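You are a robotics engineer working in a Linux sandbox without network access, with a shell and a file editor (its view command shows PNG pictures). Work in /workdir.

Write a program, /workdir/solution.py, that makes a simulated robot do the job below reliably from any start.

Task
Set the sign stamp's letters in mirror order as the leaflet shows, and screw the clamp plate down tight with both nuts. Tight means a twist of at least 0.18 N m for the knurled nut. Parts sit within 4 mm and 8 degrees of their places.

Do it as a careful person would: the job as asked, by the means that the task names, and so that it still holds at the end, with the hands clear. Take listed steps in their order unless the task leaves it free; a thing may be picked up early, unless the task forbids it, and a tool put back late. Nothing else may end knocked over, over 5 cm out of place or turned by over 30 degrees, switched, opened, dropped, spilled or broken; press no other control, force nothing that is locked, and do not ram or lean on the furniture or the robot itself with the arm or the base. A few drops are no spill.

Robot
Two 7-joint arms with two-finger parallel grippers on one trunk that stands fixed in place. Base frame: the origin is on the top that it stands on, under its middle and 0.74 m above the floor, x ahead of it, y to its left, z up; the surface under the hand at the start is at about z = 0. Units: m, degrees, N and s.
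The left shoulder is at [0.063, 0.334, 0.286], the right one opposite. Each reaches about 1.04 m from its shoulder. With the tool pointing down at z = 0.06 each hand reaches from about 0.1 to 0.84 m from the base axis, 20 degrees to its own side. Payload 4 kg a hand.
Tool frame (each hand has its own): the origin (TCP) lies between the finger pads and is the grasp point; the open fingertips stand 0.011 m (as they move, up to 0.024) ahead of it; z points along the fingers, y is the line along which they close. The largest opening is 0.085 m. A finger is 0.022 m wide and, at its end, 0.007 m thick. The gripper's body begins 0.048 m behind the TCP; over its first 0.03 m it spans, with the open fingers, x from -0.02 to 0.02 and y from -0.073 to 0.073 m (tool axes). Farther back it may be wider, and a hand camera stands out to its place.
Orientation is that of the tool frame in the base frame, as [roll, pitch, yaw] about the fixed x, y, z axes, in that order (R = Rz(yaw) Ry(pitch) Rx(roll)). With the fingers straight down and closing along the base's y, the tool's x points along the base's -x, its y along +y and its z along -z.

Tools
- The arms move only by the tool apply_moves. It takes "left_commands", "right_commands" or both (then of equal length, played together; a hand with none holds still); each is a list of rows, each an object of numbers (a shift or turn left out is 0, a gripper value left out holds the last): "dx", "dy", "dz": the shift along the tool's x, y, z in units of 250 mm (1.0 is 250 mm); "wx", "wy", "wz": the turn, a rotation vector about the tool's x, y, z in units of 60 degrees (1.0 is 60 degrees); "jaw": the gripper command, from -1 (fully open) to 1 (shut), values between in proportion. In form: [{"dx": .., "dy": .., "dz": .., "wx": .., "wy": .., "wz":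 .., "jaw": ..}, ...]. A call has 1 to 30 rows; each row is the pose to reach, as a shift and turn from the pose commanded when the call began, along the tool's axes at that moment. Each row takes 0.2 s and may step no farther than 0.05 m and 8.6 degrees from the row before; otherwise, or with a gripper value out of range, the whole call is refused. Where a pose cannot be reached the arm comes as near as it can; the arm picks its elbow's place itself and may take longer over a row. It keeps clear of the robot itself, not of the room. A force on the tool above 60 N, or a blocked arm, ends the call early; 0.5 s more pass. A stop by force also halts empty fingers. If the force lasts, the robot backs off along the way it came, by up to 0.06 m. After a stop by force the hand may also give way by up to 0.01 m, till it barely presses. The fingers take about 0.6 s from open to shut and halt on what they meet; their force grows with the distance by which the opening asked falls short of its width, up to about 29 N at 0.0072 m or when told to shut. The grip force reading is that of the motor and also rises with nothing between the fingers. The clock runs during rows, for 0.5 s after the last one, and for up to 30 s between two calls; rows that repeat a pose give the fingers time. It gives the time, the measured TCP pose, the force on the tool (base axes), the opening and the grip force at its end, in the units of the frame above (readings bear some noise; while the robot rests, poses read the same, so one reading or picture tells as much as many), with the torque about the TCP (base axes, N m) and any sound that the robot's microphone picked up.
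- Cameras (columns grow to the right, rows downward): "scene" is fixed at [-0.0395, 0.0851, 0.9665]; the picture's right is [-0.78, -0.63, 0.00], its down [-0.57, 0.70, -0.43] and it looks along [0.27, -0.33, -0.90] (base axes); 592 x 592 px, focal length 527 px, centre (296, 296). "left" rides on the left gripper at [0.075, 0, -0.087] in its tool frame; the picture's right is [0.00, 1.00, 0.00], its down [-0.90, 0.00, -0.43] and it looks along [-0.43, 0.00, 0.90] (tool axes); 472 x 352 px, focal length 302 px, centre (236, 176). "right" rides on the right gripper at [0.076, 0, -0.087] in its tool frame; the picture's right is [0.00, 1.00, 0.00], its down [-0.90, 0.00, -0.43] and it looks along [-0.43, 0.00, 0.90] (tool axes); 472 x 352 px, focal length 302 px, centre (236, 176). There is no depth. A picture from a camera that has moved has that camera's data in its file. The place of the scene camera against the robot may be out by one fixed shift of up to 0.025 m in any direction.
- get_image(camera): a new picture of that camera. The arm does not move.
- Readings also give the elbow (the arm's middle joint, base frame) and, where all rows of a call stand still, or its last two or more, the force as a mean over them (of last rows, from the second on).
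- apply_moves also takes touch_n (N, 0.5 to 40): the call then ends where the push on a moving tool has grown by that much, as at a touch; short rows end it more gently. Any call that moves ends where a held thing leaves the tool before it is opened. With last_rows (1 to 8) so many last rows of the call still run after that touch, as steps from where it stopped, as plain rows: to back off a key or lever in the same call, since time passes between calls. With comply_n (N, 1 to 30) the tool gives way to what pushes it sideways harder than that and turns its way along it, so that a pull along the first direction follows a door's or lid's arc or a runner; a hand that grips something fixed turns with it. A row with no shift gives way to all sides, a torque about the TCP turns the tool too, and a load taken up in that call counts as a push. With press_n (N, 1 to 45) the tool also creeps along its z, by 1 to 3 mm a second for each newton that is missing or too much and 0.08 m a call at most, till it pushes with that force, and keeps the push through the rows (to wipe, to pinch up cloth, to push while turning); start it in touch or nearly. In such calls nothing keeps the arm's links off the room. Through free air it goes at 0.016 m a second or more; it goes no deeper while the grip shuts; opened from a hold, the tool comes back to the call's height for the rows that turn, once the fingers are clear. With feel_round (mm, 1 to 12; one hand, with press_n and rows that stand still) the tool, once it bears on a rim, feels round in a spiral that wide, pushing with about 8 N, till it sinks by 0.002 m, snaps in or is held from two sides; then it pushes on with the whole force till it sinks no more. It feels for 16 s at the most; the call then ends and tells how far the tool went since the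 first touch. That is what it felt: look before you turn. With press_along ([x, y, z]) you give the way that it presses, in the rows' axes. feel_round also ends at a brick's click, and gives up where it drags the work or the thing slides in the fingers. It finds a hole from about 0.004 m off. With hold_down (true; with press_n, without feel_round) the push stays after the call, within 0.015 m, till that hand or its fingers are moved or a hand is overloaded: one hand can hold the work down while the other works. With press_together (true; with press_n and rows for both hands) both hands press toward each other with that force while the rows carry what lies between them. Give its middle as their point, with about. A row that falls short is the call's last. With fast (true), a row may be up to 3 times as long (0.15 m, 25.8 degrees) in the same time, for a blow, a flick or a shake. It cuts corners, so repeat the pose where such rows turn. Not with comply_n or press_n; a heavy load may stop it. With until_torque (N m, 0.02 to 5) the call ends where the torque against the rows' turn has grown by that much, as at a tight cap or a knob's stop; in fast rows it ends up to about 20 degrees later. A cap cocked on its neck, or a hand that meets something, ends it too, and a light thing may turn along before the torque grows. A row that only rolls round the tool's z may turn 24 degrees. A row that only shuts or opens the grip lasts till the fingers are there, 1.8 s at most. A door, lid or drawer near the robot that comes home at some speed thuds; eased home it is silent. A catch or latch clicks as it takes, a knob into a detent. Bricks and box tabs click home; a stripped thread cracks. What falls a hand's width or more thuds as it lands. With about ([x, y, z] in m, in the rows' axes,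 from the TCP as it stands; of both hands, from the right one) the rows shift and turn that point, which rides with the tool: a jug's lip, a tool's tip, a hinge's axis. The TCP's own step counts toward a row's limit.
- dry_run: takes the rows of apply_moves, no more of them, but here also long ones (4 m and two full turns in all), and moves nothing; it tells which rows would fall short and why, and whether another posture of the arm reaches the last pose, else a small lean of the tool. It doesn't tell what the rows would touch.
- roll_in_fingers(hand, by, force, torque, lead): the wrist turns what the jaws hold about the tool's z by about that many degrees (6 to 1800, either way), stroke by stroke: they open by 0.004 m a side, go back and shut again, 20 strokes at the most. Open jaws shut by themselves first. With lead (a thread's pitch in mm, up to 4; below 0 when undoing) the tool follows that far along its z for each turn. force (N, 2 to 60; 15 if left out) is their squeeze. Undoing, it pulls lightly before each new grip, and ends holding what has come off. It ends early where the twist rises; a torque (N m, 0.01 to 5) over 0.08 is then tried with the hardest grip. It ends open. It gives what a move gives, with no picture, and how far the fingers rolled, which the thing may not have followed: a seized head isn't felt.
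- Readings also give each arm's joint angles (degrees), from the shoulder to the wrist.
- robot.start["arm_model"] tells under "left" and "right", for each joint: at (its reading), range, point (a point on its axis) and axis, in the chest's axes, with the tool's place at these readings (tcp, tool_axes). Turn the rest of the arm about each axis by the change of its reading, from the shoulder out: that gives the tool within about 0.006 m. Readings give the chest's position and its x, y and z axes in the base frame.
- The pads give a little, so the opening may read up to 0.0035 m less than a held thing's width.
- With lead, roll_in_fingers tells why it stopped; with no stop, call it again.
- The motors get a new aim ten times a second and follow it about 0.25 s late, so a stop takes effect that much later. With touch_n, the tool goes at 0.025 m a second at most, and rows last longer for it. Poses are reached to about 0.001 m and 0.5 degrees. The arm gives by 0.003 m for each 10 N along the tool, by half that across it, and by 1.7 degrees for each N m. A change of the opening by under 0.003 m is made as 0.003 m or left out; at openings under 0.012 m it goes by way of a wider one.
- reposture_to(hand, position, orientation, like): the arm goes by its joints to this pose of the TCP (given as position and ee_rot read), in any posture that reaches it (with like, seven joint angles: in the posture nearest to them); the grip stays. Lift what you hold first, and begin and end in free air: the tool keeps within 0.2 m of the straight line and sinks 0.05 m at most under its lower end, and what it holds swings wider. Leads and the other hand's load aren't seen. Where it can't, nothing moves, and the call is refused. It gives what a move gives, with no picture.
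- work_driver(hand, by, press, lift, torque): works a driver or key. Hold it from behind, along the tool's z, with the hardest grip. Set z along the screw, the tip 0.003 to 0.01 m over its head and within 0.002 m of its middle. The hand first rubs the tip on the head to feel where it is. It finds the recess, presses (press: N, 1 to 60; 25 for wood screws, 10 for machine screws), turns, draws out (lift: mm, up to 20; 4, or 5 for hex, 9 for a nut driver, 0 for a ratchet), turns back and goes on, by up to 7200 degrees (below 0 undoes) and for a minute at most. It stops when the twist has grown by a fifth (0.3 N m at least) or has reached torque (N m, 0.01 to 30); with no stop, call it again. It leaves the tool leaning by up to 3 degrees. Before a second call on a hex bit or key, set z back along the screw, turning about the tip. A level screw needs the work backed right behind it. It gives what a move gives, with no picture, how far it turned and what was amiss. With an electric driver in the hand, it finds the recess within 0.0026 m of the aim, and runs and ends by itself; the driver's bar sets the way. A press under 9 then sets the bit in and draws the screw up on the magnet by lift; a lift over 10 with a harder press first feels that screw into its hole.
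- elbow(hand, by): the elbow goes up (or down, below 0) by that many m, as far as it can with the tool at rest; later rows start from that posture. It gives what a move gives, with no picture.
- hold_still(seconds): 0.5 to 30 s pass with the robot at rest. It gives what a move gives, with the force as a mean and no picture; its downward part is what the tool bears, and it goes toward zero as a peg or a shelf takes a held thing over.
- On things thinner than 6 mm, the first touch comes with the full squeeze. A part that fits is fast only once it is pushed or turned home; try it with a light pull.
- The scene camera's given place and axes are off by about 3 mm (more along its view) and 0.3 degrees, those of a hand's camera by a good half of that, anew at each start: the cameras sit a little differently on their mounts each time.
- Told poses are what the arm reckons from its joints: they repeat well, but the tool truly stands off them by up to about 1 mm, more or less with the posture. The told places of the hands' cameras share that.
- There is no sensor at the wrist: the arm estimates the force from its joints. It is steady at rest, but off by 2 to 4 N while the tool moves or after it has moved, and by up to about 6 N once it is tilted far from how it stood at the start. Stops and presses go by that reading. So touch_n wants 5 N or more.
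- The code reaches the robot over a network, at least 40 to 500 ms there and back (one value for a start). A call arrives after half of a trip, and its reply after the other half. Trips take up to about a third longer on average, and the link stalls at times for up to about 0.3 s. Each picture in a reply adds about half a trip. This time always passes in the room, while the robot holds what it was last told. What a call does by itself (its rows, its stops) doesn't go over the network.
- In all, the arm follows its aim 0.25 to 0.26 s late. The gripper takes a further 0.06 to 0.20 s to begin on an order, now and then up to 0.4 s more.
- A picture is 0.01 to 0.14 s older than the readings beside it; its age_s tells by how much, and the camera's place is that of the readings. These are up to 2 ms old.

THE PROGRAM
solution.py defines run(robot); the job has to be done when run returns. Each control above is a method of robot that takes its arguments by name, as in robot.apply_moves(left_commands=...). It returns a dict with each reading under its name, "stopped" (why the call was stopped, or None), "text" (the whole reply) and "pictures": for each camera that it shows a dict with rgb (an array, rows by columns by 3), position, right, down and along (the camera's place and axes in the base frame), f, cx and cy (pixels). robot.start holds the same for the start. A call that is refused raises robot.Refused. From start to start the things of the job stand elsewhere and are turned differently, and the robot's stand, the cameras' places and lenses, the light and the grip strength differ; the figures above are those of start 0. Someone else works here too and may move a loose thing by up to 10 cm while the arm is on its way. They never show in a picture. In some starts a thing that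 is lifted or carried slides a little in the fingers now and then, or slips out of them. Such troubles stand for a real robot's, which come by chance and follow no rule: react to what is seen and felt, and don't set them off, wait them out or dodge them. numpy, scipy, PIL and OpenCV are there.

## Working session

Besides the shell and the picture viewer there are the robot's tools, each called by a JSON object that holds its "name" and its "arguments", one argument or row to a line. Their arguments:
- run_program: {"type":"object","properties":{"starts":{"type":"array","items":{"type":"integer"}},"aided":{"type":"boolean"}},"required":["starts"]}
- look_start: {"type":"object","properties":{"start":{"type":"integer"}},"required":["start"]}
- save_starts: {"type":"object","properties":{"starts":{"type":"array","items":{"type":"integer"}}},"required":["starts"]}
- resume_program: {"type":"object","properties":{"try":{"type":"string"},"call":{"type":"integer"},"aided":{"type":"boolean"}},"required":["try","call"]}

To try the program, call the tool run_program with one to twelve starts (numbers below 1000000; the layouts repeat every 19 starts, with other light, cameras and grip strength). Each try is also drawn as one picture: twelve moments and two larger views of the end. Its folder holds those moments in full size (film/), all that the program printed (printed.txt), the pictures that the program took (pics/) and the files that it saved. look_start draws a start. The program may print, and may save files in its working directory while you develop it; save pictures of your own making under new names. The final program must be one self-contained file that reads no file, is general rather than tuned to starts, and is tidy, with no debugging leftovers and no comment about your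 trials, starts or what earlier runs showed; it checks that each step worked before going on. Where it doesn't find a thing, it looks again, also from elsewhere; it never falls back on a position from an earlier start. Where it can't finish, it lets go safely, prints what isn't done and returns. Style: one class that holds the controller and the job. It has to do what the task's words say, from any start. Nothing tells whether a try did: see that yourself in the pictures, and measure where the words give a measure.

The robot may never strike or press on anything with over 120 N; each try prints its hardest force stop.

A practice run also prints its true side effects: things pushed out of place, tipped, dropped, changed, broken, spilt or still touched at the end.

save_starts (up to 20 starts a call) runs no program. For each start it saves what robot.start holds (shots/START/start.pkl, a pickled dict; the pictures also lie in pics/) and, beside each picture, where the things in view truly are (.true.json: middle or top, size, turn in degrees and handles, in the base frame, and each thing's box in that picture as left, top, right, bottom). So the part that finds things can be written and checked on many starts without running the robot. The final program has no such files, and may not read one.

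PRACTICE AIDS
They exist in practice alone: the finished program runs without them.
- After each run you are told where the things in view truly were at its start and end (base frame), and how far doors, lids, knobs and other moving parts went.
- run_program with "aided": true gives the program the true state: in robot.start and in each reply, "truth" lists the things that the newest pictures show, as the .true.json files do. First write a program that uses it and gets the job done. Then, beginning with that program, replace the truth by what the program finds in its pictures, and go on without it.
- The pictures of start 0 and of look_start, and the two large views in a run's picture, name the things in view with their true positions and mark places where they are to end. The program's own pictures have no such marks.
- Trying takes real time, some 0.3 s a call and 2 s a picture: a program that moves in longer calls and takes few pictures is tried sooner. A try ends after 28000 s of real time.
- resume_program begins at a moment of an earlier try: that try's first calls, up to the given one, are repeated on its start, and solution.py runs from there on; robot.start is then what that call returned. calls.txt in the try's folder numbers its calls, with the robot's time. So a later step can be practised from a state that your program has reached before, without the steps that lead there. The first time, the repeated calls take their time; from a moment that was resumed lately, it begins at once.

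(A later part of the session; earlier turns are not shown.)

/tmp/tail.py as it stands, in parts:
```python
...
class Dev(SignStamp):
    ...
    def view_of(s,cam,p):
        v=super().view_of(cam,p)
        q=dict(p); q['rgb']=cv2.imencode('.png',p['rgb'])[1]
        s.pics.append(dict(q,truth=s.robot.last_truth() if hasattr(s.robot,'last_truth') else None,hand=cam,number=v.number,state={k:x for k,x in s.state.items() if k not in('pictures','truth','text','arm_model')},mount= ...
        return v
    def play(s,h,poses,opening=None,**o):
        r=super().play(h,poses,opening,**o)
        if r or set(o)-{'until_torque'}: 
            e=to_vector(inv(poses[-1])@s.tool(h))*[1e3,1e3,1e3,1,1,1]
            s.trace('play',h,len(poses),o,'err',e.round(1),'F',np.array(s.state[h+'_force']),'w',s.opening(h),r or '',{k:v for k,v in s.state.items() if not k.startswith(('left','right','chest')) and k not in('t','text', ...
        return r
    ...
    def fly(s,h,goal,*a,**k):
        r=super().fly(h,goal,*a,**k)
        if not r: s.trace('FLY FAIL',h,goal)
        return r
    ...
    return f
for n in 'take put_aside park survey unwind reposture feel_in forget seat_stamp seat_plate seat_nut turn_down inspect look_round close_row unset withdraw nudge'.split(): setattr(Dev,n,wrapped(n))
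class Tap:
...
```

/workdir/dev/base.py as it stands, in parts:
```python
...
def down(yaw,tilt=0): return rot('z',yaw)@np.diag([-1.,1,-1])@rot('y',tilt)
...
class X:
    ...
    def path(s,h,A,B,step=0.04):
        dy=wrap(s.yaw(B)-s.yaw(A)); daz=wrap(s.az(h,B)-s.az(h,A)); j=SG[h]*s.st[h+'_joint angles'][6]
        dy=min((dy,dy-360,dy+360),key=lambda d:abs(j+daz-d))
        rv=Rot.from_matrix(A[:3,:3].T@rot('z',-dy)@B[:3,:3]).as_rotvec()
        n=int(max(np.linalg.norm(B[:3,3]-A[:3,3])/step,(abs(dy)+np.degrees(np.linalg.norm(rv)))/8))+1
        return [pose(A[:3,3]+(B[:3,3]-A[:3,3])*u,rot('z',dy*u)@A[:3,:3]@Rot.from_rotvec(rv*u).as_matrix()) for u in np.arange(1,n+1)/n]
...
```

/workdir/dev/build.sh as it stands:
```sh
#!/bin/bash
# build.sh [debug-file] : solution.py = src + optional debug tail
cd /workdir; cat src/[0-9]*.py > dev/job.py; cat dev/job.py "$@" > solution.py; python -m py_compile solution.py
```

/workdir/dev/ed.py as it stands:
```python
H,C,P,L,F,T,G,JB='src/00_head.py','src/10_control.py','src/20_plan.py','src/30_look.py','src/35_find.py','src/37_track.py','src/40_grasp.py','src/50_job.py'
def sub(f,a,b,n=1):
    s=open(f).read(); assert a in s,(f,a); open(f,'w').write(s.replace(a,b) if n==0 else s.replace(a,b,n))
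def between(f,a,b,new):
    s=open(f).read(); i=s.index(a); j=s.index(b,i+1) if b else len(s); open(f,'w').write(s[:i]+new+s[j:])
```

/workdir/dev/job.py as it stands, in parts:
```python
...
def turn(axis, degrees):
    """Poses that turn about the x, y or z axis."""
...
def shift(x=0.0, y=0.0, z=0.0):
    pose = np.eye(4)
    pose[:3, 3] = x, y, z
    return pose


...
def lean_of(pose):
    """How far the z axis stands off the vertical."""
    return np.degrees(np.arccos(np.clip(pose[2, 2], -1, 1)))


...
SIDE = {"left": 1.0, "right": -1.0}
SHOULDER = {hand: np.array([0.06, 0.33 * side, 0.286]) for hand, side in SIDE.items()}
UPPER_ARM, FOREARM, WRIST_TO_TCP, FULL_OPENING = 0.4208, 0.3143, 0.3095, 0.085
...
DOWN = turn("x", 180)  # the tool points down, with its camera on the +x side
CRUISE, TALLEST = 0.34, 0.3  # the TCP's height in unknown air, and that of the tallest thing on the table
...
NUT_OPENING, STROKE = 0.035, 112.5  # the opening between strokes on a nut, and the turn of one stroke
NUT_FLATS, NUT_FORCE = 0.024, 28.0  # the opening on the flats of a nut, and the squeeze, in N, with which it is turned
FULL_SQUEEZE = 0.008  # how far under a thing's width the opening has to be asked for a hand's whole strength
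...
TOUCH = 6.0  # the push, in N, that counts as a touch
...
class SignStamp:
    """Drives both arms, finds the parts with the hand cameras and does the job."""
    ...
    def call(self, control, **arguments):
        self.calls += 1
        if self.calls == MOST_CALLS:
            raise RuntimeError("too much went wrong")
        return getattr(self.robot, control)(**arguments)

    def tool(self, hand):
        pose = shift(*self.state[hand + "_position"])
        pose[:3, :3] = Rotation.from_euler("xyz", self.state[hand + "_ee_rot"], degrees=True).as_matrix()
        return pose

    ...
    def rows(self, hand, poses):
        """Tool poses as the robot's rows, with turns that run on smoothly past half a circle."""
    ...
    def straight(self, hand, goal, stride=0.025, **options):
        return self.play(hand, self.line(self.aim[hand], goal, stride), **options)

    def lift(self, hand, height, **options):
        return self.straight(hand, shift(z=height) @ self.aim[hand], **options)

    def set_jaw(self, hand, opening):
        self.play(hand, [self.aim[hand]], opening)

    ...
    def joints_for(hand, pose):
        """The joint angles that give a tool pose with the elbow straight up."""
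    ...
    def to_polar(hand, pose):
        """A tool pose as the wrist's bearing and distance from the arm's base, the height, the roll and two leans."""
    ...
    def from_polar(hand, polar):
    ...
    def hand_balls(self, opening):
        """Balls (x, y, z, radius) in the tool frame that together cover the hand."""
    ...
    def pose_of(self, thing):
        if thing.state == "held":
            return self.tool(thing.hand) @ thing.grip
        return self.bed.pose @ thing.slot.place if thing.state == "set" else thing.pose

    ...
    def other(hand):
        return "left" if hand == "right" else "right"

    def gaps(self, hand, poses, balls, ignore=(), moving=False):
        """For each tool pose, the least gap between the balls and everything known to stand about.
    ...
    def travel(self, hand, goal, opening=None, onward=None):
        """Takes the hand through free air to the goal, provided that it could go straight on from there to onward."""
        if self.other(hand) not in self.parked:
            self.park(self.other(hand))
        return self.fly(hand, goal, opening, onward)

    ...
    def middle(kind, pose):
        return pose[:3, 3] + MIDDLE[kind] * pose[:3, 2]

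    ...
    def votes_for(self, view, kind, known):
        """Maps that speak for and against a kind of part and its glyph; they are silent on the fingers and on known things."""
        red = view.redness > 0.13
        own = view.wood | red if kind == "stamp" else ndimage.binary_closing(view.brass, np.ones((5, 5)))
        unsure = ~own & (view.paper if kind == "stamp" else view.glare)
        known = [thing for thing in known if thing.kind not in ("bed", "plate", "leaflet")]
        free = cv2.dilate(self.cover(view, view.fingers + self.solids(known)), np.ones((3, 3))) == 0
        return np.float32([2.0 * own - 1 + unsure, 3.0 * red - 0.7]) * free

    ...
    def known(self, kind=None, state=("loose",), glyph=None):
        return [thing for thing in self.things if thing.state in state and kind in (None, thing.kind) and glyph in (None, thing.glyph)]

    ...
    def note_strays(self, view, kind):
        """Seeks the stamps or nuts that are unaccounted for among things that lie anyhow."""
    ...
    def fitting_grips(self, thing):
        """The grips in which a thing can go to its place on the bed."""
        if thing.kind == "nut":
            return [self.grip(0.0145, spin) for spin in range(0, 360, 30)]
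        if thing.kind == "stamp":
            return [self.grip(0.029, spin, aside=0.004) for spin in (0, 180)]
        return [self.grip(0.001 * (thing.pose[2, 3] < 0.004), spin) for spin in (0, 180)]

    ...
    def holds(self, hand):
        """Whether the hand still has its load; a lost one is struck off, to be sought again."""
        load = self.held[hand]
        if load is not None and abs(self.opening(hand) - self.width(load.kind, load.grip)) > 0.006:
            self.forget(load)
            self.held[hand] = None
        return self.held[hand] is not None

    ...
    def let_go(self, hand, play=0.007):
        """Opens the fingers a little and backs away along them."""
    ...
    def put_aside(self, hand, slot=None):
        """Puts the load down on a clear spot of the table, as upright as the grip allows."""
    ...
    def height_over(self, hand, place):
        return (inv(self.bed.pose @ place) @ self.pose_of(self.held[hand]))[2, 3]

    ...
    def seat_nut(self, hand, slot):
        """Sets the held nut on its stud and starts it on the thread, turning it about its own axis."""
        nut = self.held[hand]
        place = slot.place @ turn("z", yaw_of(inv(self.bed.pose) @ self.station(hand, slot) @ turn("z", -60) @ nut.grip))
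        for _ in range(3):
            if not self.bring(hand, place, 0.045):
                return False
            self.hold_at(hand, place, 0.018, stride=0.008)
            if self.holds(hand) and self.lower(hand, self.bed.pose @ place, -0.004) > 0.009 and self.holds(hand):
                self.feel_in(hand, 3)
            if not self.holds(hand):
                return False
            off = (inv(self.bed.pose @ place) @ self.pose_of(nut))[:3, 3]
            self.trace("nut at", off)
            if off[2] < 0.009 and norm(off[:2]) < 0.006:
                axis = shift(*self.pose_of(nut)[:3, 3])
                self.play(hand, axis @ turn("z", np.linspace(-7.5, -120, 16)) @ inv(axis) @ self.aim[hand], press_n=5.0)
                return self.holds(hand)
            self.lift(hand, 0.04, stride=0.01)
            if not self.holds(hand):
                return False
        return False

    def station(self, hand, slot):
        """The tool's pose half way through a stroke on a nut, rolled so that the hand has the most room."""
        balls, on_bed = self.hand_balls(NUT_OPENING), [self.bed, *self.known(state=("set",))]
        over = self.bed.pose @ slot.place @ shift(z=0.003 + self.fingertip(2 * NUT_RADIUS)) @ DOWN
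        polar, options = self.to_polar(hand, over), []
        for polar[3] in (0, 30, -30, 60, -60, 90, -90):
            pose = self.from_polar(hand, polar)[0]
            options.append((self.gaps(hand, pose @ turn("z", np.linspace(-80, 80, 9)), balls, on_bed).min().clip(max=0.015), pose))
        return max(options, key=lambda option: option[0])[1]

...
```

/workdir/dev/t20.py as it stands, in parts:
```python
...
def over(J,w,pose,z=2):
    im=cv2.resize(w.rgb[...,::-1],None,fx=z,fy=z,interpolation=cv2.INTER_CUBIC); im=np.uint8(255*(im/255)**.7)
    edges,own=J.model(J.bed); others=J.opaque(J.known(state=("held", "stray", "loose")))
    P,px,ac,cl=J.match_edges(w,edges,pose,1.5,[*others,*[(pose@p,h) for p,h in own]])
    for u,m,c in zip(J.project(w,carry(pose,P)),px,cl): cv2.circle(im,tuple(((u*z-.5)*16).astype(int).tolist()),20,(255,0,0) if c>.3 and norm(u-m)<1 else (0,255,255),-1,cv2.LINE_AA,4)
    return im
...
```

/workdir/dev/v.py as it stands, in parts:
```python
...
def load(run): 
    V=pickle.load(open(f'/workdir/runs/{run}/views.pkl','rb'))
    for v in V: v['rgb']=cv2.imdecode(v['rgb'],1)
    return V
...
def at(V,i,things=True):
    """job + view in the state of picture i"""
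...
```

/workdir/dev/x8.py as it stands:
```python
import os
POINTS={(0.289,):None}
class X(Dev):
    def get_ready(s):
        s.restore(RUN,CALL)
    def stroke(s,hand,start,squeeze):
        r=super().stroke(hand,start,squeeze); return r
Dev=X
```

View /workdir/dev/a.png

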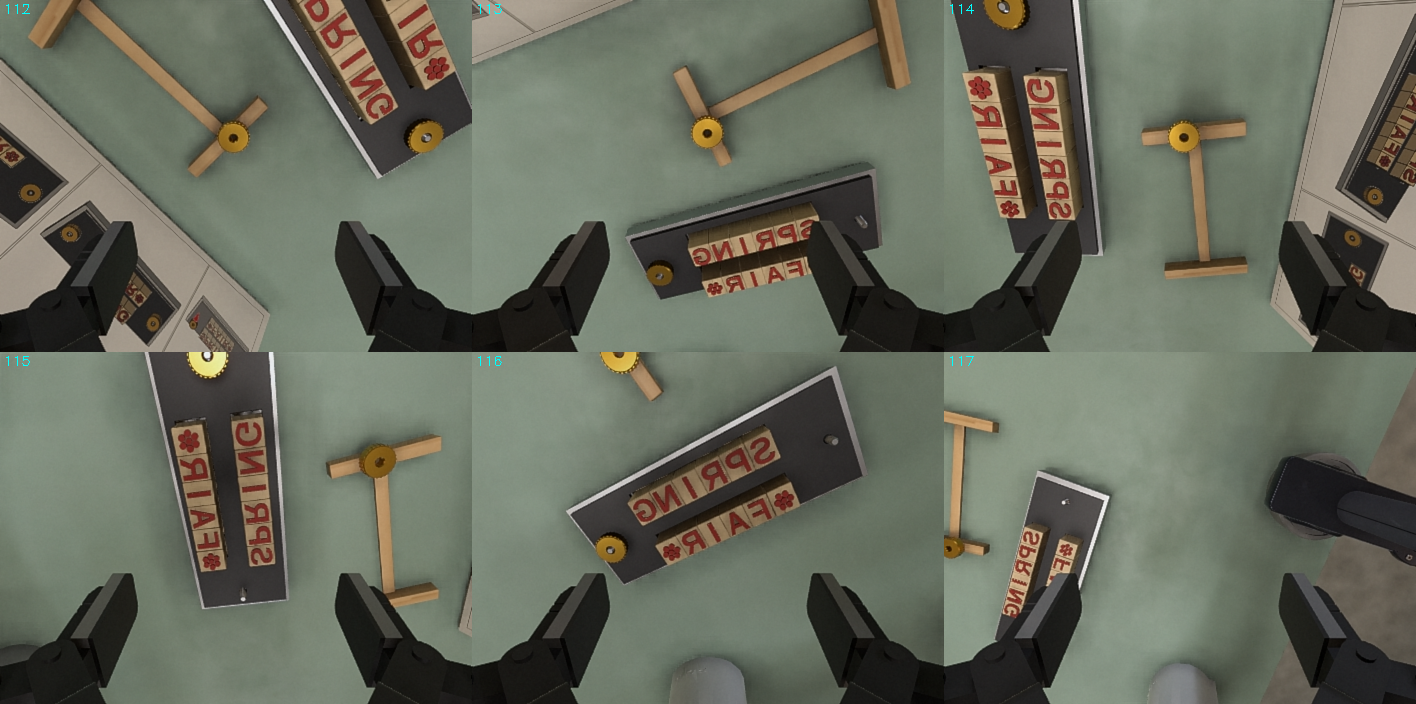

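```bash
cd /workdir; python - <<'E'
import sys; sys.path.insert(0,'dev')
from ed import *
sub(F,'''        known = [thing for thing in known if thing.kind not in ("bed", "plate", "leaflet")]
''','''        known = [thing for thing in known if thing.kind in ("stamp", "nut") or (thing.kind, kind) == ("rest", "stamp")]
''')
sub(JB,'''        """Sets the held nut on its stud and starts it on the thread, turning it about its own axis."""
''','''        """Sets the held nut on its stud and starts it on the thread, turning it about its own axis.

        A nut that lies upside down slides past the thread; it is taken off again and turned over.
        """
''')
sub(JB,'''                self.play(hand, axis @ turn("z", np.linspace(-7.5, -120, 16)) @ inv(axis) @ self.aim[hand], press_n=5.0)
                return self.holds(hand)
''','''                self.play(hand, axis @ turn("z", np.linspace(-7.5, -120, 16)) @ inv(axis) @ self.aim[hand], press_n=5.0)
                if not self.holds(hand) or self.height_over(hand, place) > 0.0028:
                    return self.holds(hand)
                self.play(hand, axis @ turn("z", np.linspace(7.5, 135, 18)) @ inv(axis) @ self.aim[hand])
                self.lift(hand, 0.06, stride=0.005)
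                if self.holds(hand):
                    self.turn_over(hand, slot)
                return False
''')
sub(JB,'''    def station(self, hand, slot):''','''    def turn_over(self, hand, slot):
        """Passes the held nut to the other hand, which takes it from the opposite face and puts it down."""
        nut, taker, grip = self.held[hand], self.other(hand), self.grip(NUT_GRIP, 0)
        balls = self.hand_balls(NUT_OPENING + 0.006)
        meetings = [[self.from_polar(one, [0, radius, height, roll * SIDE[one], -90 * SIDE[one], 0])[0]
                     for one, roll in ((hand, -90), (taker, 0))] for radius in (0.32, 0.27) for height in (0.24, CRUISE)]
        offer, grasp = max(meetings, key=lambda poses: min(self.gaps(hand, poses, balls).min(), 0.02))
        if not (self.travel(hand, offer) and self.holds(hand)):
            return
        grasp = shift(*self.middle("nut", self.pose_of(nut)) - self.middle("nut", grasp @ grip)) @ grasp
        if self.fly(taker, grasp @ shift(z=-0.1), NUT_OPENING + 0.006, grasp) and self.holds(hand):
            self.straight(taker, grasp @ shift(z=-0.02))
            if not self.straight(taker, grasp, stride=0.004, touch_n=TOUCH + 2):
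                self.set_jaw(taker, 0.0)
                self.let_go(hand, 0.014)
                nut.state, nut.hand, nut.grip, self.held[taker] = "held", taker, grip, nut
            self.straight(taker, grasp @ shift(z=-0.1))
        if self.holds(taker):
            self.put_aside(taker, slot)

    def station(self, hand, slot):''')
sub(G,"self.grip(0.0145, spin)","self.grip(NUT_GRIP, spin)")
sub(H,'''NUT_FLATS, NUT_FORCE''','''NUT_GRIP = 0.0145  # the height of the pads' middle over a carried nut's underside
NUT_FLATS, NUT_FORCE''')
E
sed -i 's/withdraw nudge/withdraw nudge turn_over/' dev/dbg.py
bash dev/build.sh dev/dbg.py; cat > dev/t30.py <<'E'
import sys; sys.path.insert(0,'/workdir/dev')
from v import *
V=load('032_start12'); J,w=at(V,112); J.wary=True
for t in J.things:
    if hasattr(t,'slot'): t.slot=next(q for q in J.slots if np.allclose(q.place,t.slot.place))
for i in (112,113,114,115,117):
    J.state=V[i]['state']; w=J.view_of(V[i]['hand'],V[i]); J.note_strays(w,'nut')
    print(i,[(J.middle('nut',t.pose).round(4),round(lean_of(t.pose)),round(t.support,2),round(t.filled,2),len(t.sights)) for t in J.known(state=('stray',))])
E
python dev/t30.py; (cat dev/dbg.py; echo "RUN,CALL='032_start1',477"; cat dev/x8.py) > /tmp/tail.py && bash dev/build.sh /tmp/tail.py
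```

```text
112 [(array([0.404, 0.202, 0.018]), 0, 0.87, np.float64(0.92), 1)]
113 [(array([0.404, 0.202, 0.018]), 4, 0.93, np.float64(0.92), 2)]
114 [(array([0.405, 0.202, 0.018]), 4, 0.91, np.float64(0.92), 3)]
115 [(array([0.405, 0.202, 0.019]), 3, 0.94, np.float64(0.93), 3)]
117 [(array([0.405, 0.202, 0.019]), 3, 0.94, np.float64(0.93), 3)]
```

{"name": "resume_program", "arguments": {
  "try": "032_start1",
  "call": 477,
  "aided": true
}}

```text
start 1: the program ran to its end; ended at 987 s after 113 calls; force stops 0; side effects: none; picture: runs/033_start1/film.png
truly, at the start (base frame, m): type bed middle [0.301, 0.153, 0.018], turned -88.0 degrees; letter s stamp middle [0.144, 0.01, 0.019], turned 55.0 degrees; letter p stamp middle [0.225, 0.414, 0.019], turned -96.0 degrees; letter r stamp middle [0.498, -0.137, 0.019], turned -48.0 degrees; letter i stamp middle [0.459, 0.349, 0.019], turned -88.0 degrees; letter n stamp middle [0.36, -0.121, 0.019], turned -171.0 degrees; letter g stamp middle [0.196, 0.046, 0.019], turned -34.0 degrees; daisy stamp middle [0.323, 0.385, 0.019], turned -161.0 degrees; letter f stamp middle [0.496, 0.45, 0.019], turned 66.0 degrees; letter a stamp middle [0.206, 0.244, 0.019], turned 127.0 degrees; letter i stamp middle [0.123, 0.419, 0.019], turned 134.0 degrees; letter r stamp middle [0.352, -0.237, 0.019], turned -123.0 degrees; daisy stamp middle [0.268, -0.088, 0.019], turned -32.0 degrees; clamp plate middle [0.449, 0.117, 0.017], turned -85.0 degrees; knurled nut middle [0.279, 0.313, 0.005], turned -111.0 degrees; knurled nut middle [0.189, 0.138, 0.005], turned -32.0 degrees
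truly, at the end (base frame, m): type bed middle [0.222, 0.191, 0.018], turned -65.0 degrees; letter s stamp middle [0.263, 0.154, 0.03], turned -65.0 degrees; letter p stamp middle [0.255, 0.171, 0.03], turned -65.0 degrees; letter r stamp middle [0.192, 0.208, 0.03], turned -65.0 degrees; letter i stamp middle [0.238, 0.207, 0.03], turned 115.0 degrees; letter n stamp middle [0.23, 0.225, 0.03], turned 115.0 degrees; letter g stamp middle [0.221, 0.243, 0.03], turned -65.0 degrees; daisy stamp middle [0.225, 0.136, 0.03], turned -65.0 degrees; letter f stamp middle [0.217, 0.154, 0.03], turned -65.0 degrees; letter a stamp middle [0.209, 0.172, 0.03], turned -65.0 degrees; letter i stamp middle [0.2, 0.19, 0.03], turned 115.0 degrees; letter r stamp middle [0.247, 0.189, 0.03], turned -65.0 degrees; daisy stamp middle [0.184, 0.226, 0.03], turned 115.0 degrees; clamp plate middle [0.223, 0.19, 0.022], turned -65.0 degrees; knurled nut middle [0.279, 0.313, 0.005], turned -111.0 degrees; knurled nut middle [0.18, 0.282, 0.036], turned 154.0 degrees
Not done, since the left nut does not go home: the right nut is not in place; the left nut is not tight.
end t 986.8 cpu 18
```

```bash
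cd /workdir; grep -v -E "STEP|stroke" runs/033_start1/log.txt | cut -c1-220 | head -50
```

```text
481  806.6 observe right view1001 nn
481  806.6 take way(right nut:None:loose P(0.2201 0.2361 0.0265 y30.0 l0.0))
483  811.1  play right 10 {'touch_n': 8.0} err [0.1, 0.1, 0.0, -0.1, -0.1, -0.0] F [0.6, -2.0, -1.7] w 0.0391  
486  815.0 seat_nut right the left nut
489  818.7  grip view1002 True [-0.3, -0.1, 0.6, -0.9, 0.6, 0.0] sup [0.8657 67]
489  818.7  bed view1002 True [-0.0, 0.3, 0.2] sup [0.7441 177]
491  823.1  play right 5 {'touch_n': 6.0} err [0.7, 0.1, -0.3, -0.3, 0.1, -0.2] F [0.3, -0.4, -1.0] w 0.0252  
491  823.1  nut at [0.0007, 0.0002, 0.0043]
492  827.0  play right 16 {'press_n': 5.0} err [1.6, 0.6, 4.9, -0.1, 0.2, 0.3] F [3.0, -5.6, 4.3] w 0.024  
494  834.6  turn_over right the left nut
497  840.8   elbow right dt 1.6 -70.1 -> -58.9 moved 0.0004243 
501  848.1   play left 5 {'touch_n': 8.0} err [-0.1, -0.6, 0.0, 0.2, -0.2, 0.0] F [-6.7, 3.9, -1.0] w 0.0408  
506  855.7   put_aside left the left nut
506  855.7    park right
507  857.7     elbow right dt 2 -52.4 -> -22.4 moved 0.0004899 
512  865.3    observe left view1003 n
512  865.3    grip view1003 True [-0.8, 1.1, -0.3, -0.1, -0.0, 0.0] sup [0.755 66]
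514  869.7    play left 10 {'touch_n': 6.0} err [-0.1, 0.1, -1.4, -0.1, -0.1, 0.1] F [-0.9, -0.6, 1.4] w 0.024 stopped in row 10 (left hand): the force on the tool changed by as much as was asked; the commanded pose now 
518  873.4    observe left view1004 nn
518  873.4 FAILED seat_nut
518  873.4 take way(left nut:None:loose P(0.3828 0.2562 0.0265 y0.0 l0.0))
520  878.1  play left 10 {'touch_n': 8.0} err [-0.3, -0.3, 0.3, -0.0, -0.1, -0.3] F [-0.6, -0.4, 1.1] w 0.0403  
523  882.2 seat_nut left the left nut
526  884.5  grip view1005 True [-1.6, -0.2, -1.4, 0.0, 5.5, -0.0] sup [0.4117 67]
526  884.5  bed view1005 True [0.4, 2.2, 0.5] sup [0.7237 100]
528  889.6  play left 5 {'touch_n': 6.0} err [0.6, 0.3, -6.8, -0.3, -0.0, -0.1] F [-0.8, -0.2, 1.1] w 0.024 stopped in row 4 (left hand): the force on the tool changed by as much as was asked; the commanded pose now lies
528  889.6  feel_in left 3
529  893.9   play left 2 {'press_n': 8.0, 'feel_round': 3} err [-1.3, 0.1, 6.3, 0.2, -0.1, -0.1] F [-1.4, 0.2, 0.7] w 0.024 stopped in row 2 (left hand): it sank and bears again, or is held from two sides; the commanded 
529  893.9  nut at [-0.0008, -0.0005, 0.0044]
530  895.7  play left 16 {'press_n': 5.0} err [-50.4, 101.9, -3.2, -1.6, -24.8, -117.7] F [0.4, -3.3, 5.4] w 0.0252 stopped in row 6 (left hand): the arm was blocked (hand on something outside); the commanded pose is now
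534  899.8 bed view1006 False [0.0, -0.0, -0.0] sup [0.1809 121]
534  899.8 inspect
537  904.5  elbow left dt 1.1 35.5 -> 35.4 moved 0.0001 
538  904.5  bed view1007 True [-39.7, -76.9, 22.8] sup [0.7397 308]
541  909.9  bed view1008 True [-1.0, -0.0, -0.0] sup [0.7125 362]
541  909.9  sits plate None 2 0 0.9103 218 1 [-0.0, -0.2, -0.8, 0.5, -0.6, 0.2]
541  909.9  sits nut None 2 1 0.8128 87 1 [-0.1, -0.4, 4.4, -0.1, 0.4, -0.0]
541  909.9 turn_down nut:None:set
541  909.9  unwind left
543  913.5   reposture left P(0.3108 0.1495 0.3400 y-35.9 l0.0)
544  915.1  FLY FAIL left P(0.1808 0.2827 0.1224 y34.9 l0.0)
544  915.1 inspect
547  919.3  bed view1009 True [1.1, 0.3, -0.2] sup [0.8349 351]
550  924.8  bed view1010 True [-0.1, 0.6, -0.0] sup [0.691 351]
550  924.8  sits plate None 2 0 0.8189 295 1 [0.2, 0.1, -0.1, -0.3, -0.2, 0.1]
550  924.8  sits nut None 2 2 0.8399 139 1 [-0.5, -0.6, 5.7, 0.3, -0.6, 0.0]
550  924.8 turn_down nut:None:set
550  924.8  unwind left
552  928.7   reposture left P(0.2970 0.1317 0.3400 y-40.1 l0.0)
553  930.1  FLY FAIL left P(0.1824 0.2823 0.1224 y34.9 l0.0)
```

```bash
cd /workdir; sed -n '45,60p' runs/033_start1/calls.txt | cut -c1-300; python - <<'E'
import sys; sys.path.insert(0,'dev')
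from v import *
V=load('033_start1')
for i in (4,5,6,7):
    J,w=at(V,i); h=V[i]['hand']; T=J.tool(h)
    print(i,h,V[i]['state'][h+'_joint angles'],J.joints_for(h,T).round(),J.to_polar(h,T),V[i]['state'][h+'_elbow'], norm(T[:3,3]-WRIST_TO_TCP*T[:3,2]-SHOULDER[h]))
E
grep -E "^530" runs/033_start1/log.txt; python dev/v.py 033_start1 "[3,4,5,6]" 2 1.2
```

```text
45 73.6 s dry_run
46 78.3 s apply_moves
47 78.5 s dry_run
48 81.6 s apply_moves
49 81.9 s get_image
50 82.4 s dry_run
51 86.0 s apply_moves
52 88.0 s elbow
53 88.1 s get_image
54 88.6 s dry_run
55 92.3 s apply_moves
56 93.3 s elbow
57 93.5 s get_image
58 94.1 s dry_run
59 96.8 s apply_moves
60 97.0 s get_image
4 left [27.3, 23.7, 18.7, 125.8, -14.0, 32.5, 2.0] [ 13.  23.   0. 125.  -0.  31. -13.] [-13.139   0.33    0.095  12.939  -0.022   0.097] [0.2139, 0.2571, 0.6699] 0.35082890804009165
5 left [43.1, 17.1, 30.8, 140.0, -19.4, 26.4, -37.8] [ 18.  16.   0. 139.   0.  25. -60.] [-18.137   0.248   0.096  60.037   0.123  -0.187] [0.1571, 0.248, 0.687] 0.2751692955869173
6 left [13.5, 14.5, 3.9, 137.5, -5.9, 46.6, -45.9] [ 10.  15.   0. 137.  -5.  46. -48.] [-10.476   0.254   0.122  51.526  -3.648  18.41 ] [0.1641, 0.3099, 0.693] 0.2847216676810011
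7 left [66.2, 11.0, 35.4, 125.3, -8.8, 46.0, -99.1] [  36.   10.    0.  124.    0.   45. -110.] [-36.015   0.299   0.17  110.015   0.     -0.   ] [0.0998, 0.256, 0.6981] 0.35593951733405493
530  895.7  play left 16 {'press_n': 5.0} err [-50.4, 101.9, -3.2, -1.6, -24.8, -117.7] F [0.4, -3.3, 5.4] w 0.0252 stopped in row 6 (left hand): the arm was blocked (hand on something outside); the commanded pose is now the measured one {'stops so far': 1, 'stopped in row 6 (left hand)': 'the arm was blocked (hand on something outside); the commanded pose is now the measured one'}
```

View /workdir/runs/033_start1/film.png

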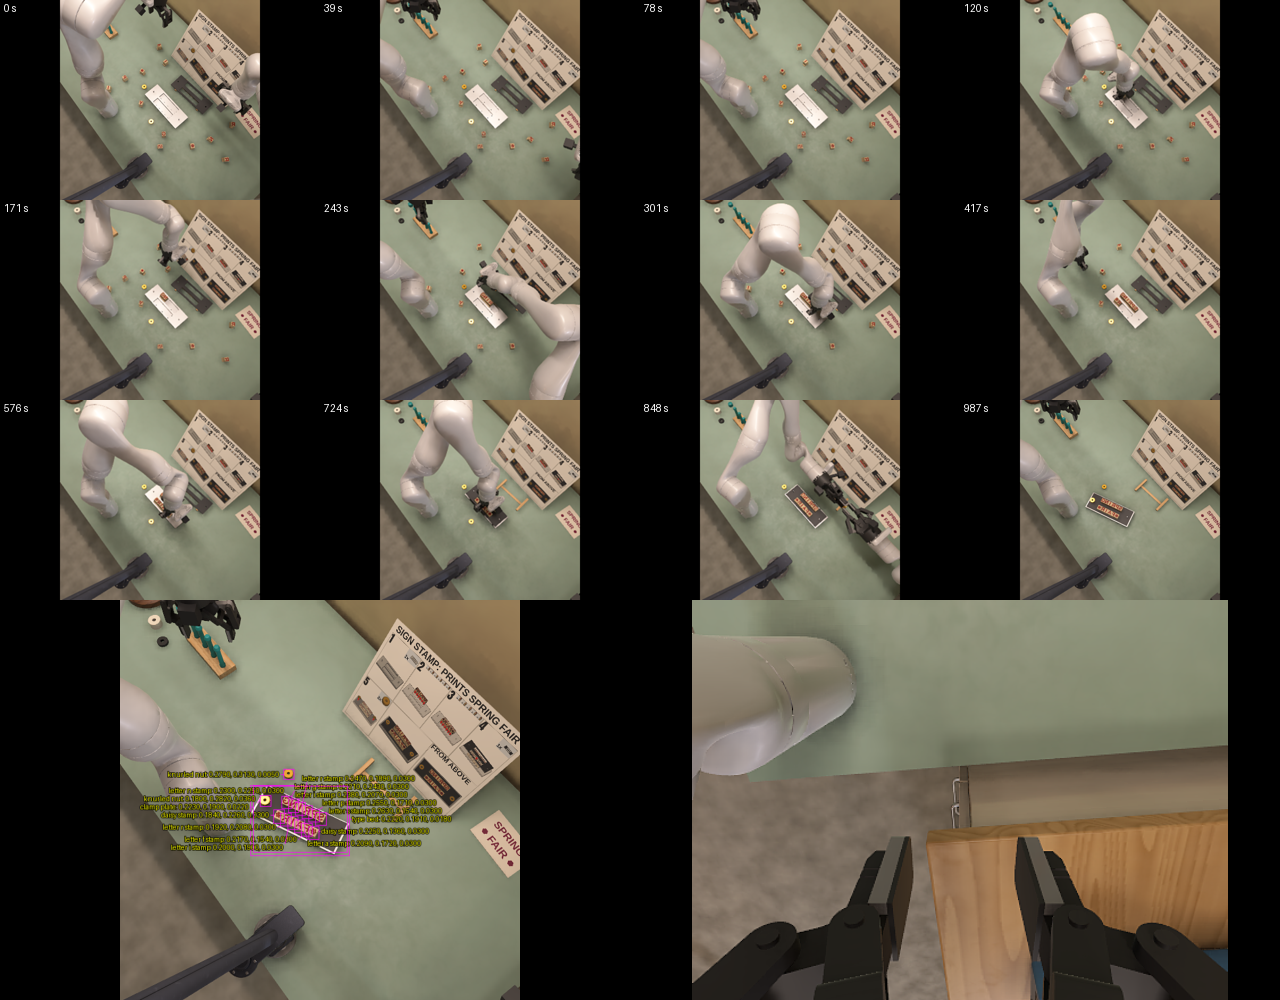

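```bash
cd /workdir; cat > dev/t31.py <<'E'
import sys,glob,os; sys.path.insert(0,'/workdir/dev')
from v import *
out={'nut':[],'stamp':[],'plate':[]}
for f in sorted(glob.glob('/workdir/runs/0[23]*/views.pkl')):
    V=pickle.load(open(f,'rb'))
    for v in V:
        bed=[t for t in v['things'] if t['kind']=='bed']
        for t in v['things']:
            if t['state']=='held' and t['hand']==v['hand'] and bed:
                p=np.array(v['state'][v['hand']+'_position'])
                if norm(p[:2]-bed[0]['pose'][:2,3])<0.115 and p[2]>0.085:
                    out[t['kind']].append((round(norm(p[:2]-SHOULDER[v['hand']][:2]),3),v['state'][v['hand']+'_joint angles'][3],f.split('/')[-2],v['hand'][0]))
for k,o in out.items(): o.sort(); print(k,len(o),o[:9],o[-3:])
E
python dev/t31.py | sed 's/np.float64//g'; python - <<'E'
import json,numpy as np
for i in range(19):
    T=json.load(open(f'/workdir/shots/{i}/pics/000_scene.true.json')); T=T if isinstance(T,list) else T['things']
    b=[t for t in T if 'bed' in t['name']][0]; a=np.radians(b['yaw']); 
    S=[np.array(b['centre'][:2])+s*0.1*np.array([np.cos(a),np.sin(a)]) for s in (-1,1)]
    print(i,[[round(float(np.linalg.norm(s-(0.06,y))),2) for y in (0.33,-0.33)] for s in S],end='; ')
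E
```

```text
nut 66 [((0.192), 137.1, '021_start5', 'l'), ((0.196), 123.7, '028_start43', 'l'), ((0.197), 123.3, '032_start5', 'l'), ((0.224), 143.0, '032_start12', 'l'), ((0.224), 143.6, '028_start50', 'l'), ((0.249), 140.0, '033_start1', 'l'), ((0.269), 135.5, '028_start38', 'r'), ((0.286), 132.2, '028_start18', 'r'), ((0.29), 133.4, '025_start14', 'l')] [((0.629), 59.8, '032_start1', 'r'), ((0.631), 58.1, '025_start1', 'r'), ((0.631), 58.2, '025_start1', 'r')]
stamp 421 [((0.203), 122.8, '028_start43', 'l'), ((0.203), 124.6, '021_start5', 'l'), ((0.211), 135.7, '032_start12', 'l'), ((0.231), 137.9, '032_start5', 'l'), ((0.242), 140.5, '025_start9', 'l'), ((0.247), 138.6, '025_start9', 'l'), ((0.256), 137.1, '025_start1', 'l'), ((0.256), 137.1, '032_start12', 'l'), ((0.256), 137.4, '028_start50', 'l')] [((0.608), 64.8, '028_start50', 'r'), ((0.608), 65.0, '032_start12', 'r'), ((0.621), 62.5, '032_start5', 'r')]
plate 58 [((0.282), 132.1, '032_start1', 'l'), ((0.292), 131.6, '027_start11', 'l'), ((0.299), 129.5, '025_start10', 'r'), ((0.345), 121.7, '027_start11', 'l'), ((0.346), 121.3, '028_start50', 'l'), ((0.346), 121.9, '026_start11', 'l'), ((0.347), 120.8, '032_start12', 'l'), ((0.348), 120.9, '032_start12', 'l'), ((0.372), 116.7, '028_start43', 'l')] [((0.523), 87.5, '027_start11', 'r'), ((0.527), 85.9, '028_start45', 'l'), ((0.53), 85.8, '032_start7', 'l')]
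0 [[0.43, 0.4], [0.6, 0.27]]; 1 [[0.25, 0.63], [0.37, 0.45]]; 2 [[0.3, 0.53], [0.45, 0.37]]; 3 [[0.3, 0.47], [0.46, 0.3]]; 4 [[0.32, 0.45], [0.5, 0.3]]; 5 [[0.34, 0.64], [0.3, 0.45]]; 6 [[0.32, 0.5], [0.48, 0.33]]; 7 [[0.56, 0.3], [0.37, 0.41]]; 8 [[0.41, 0.34], [0.22, 0.51]]; 9 [[0.25, 0.55], [0.23, 0.43]]; 10 [[0.41, 0.38], [0.59, 0.25]]; 11 [[0.4, 0.44], [0.27, 0.61]]; 12 [[0.22, 0.66], [0.33, 0.49]]; 13 [[0.29, 0.52], [0.46, 0.36]]; 14 [[0.29, 0.54], [0.43, 0.36]]; 15 [[0.36, 0.47], [0.52, 0.32]]; 16 [[0.35, 0.41], [0.53, 0.25]]; 17 [[0.32, 0.5], [0.47, 0.33]]; 18 [[0.43, 0.28], [0.23, 0.45]]; 
```

```bash
cd /workdir; sed -n '524,534p' runs/033_start1/calls.txt; cat > dev/x10.py <<'E'
def run(robot):
    s=SignStamp(robot); h='left'
    show=lambda tag: print(tag,s.state['t'],s.state[h+'_joint angles'],s.state[h+'_position'],round(lean_of(s.tool(h)@DOWN),1),s.state[h+'_force'],s.state['stopped'])
    show('start')
    axis=shift(*(s.tool(h)@shift(z=0.02))[:3,3]); aim=s.aim[h].copy()
    P=axis@turn('z',np.linspace(-7.5,-120,16))@inv(axis)@aim
    print(s.call('dry_run',left_commands=s.rows(h,P))['text'][:400])
    for k in range(0,16,2):
        r=s.play(h,P[k:k+2],press_n=5.0); show(k)
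        if r: break
E
bash dev/build.sh dev/x10.py; python - <<'E'
import json,numpy as np,sys
sys.path.insert(0,'/workdir/dev')
from job import *
for i in range(19):
    L=[t for c in ('scene','left','right') for t in (lambda T:T if isinstance(T,list) else T['things'])(json.load(open(f'/workdir/shots/{i}/pics/000_{c}.true.json'))) if t['name']=='leaflet']
    if L: print(i,L[0]['centre'],L[0]['yaw'],end='; ')
E
```

```text
524 882.4 s dry_run
525 884.5 s apply_moves
526 884.7 s get_image
527 888.0 s apply_moves
528 889.6 s apply_moves
529 893.9 s apply_moves
530 895.7 s apply_moves
531 897.2 s apply_moves
532 898.7 s apply_moves
533 899.8 s apply_moves
534 900.0 s get_image
4 [0.605, -0.031, 0.133] -89.0; 7 [0.619, 0.034, 0.133] -90.0; 8 [0.563, 0.14, 0.133] -92.0; 
```

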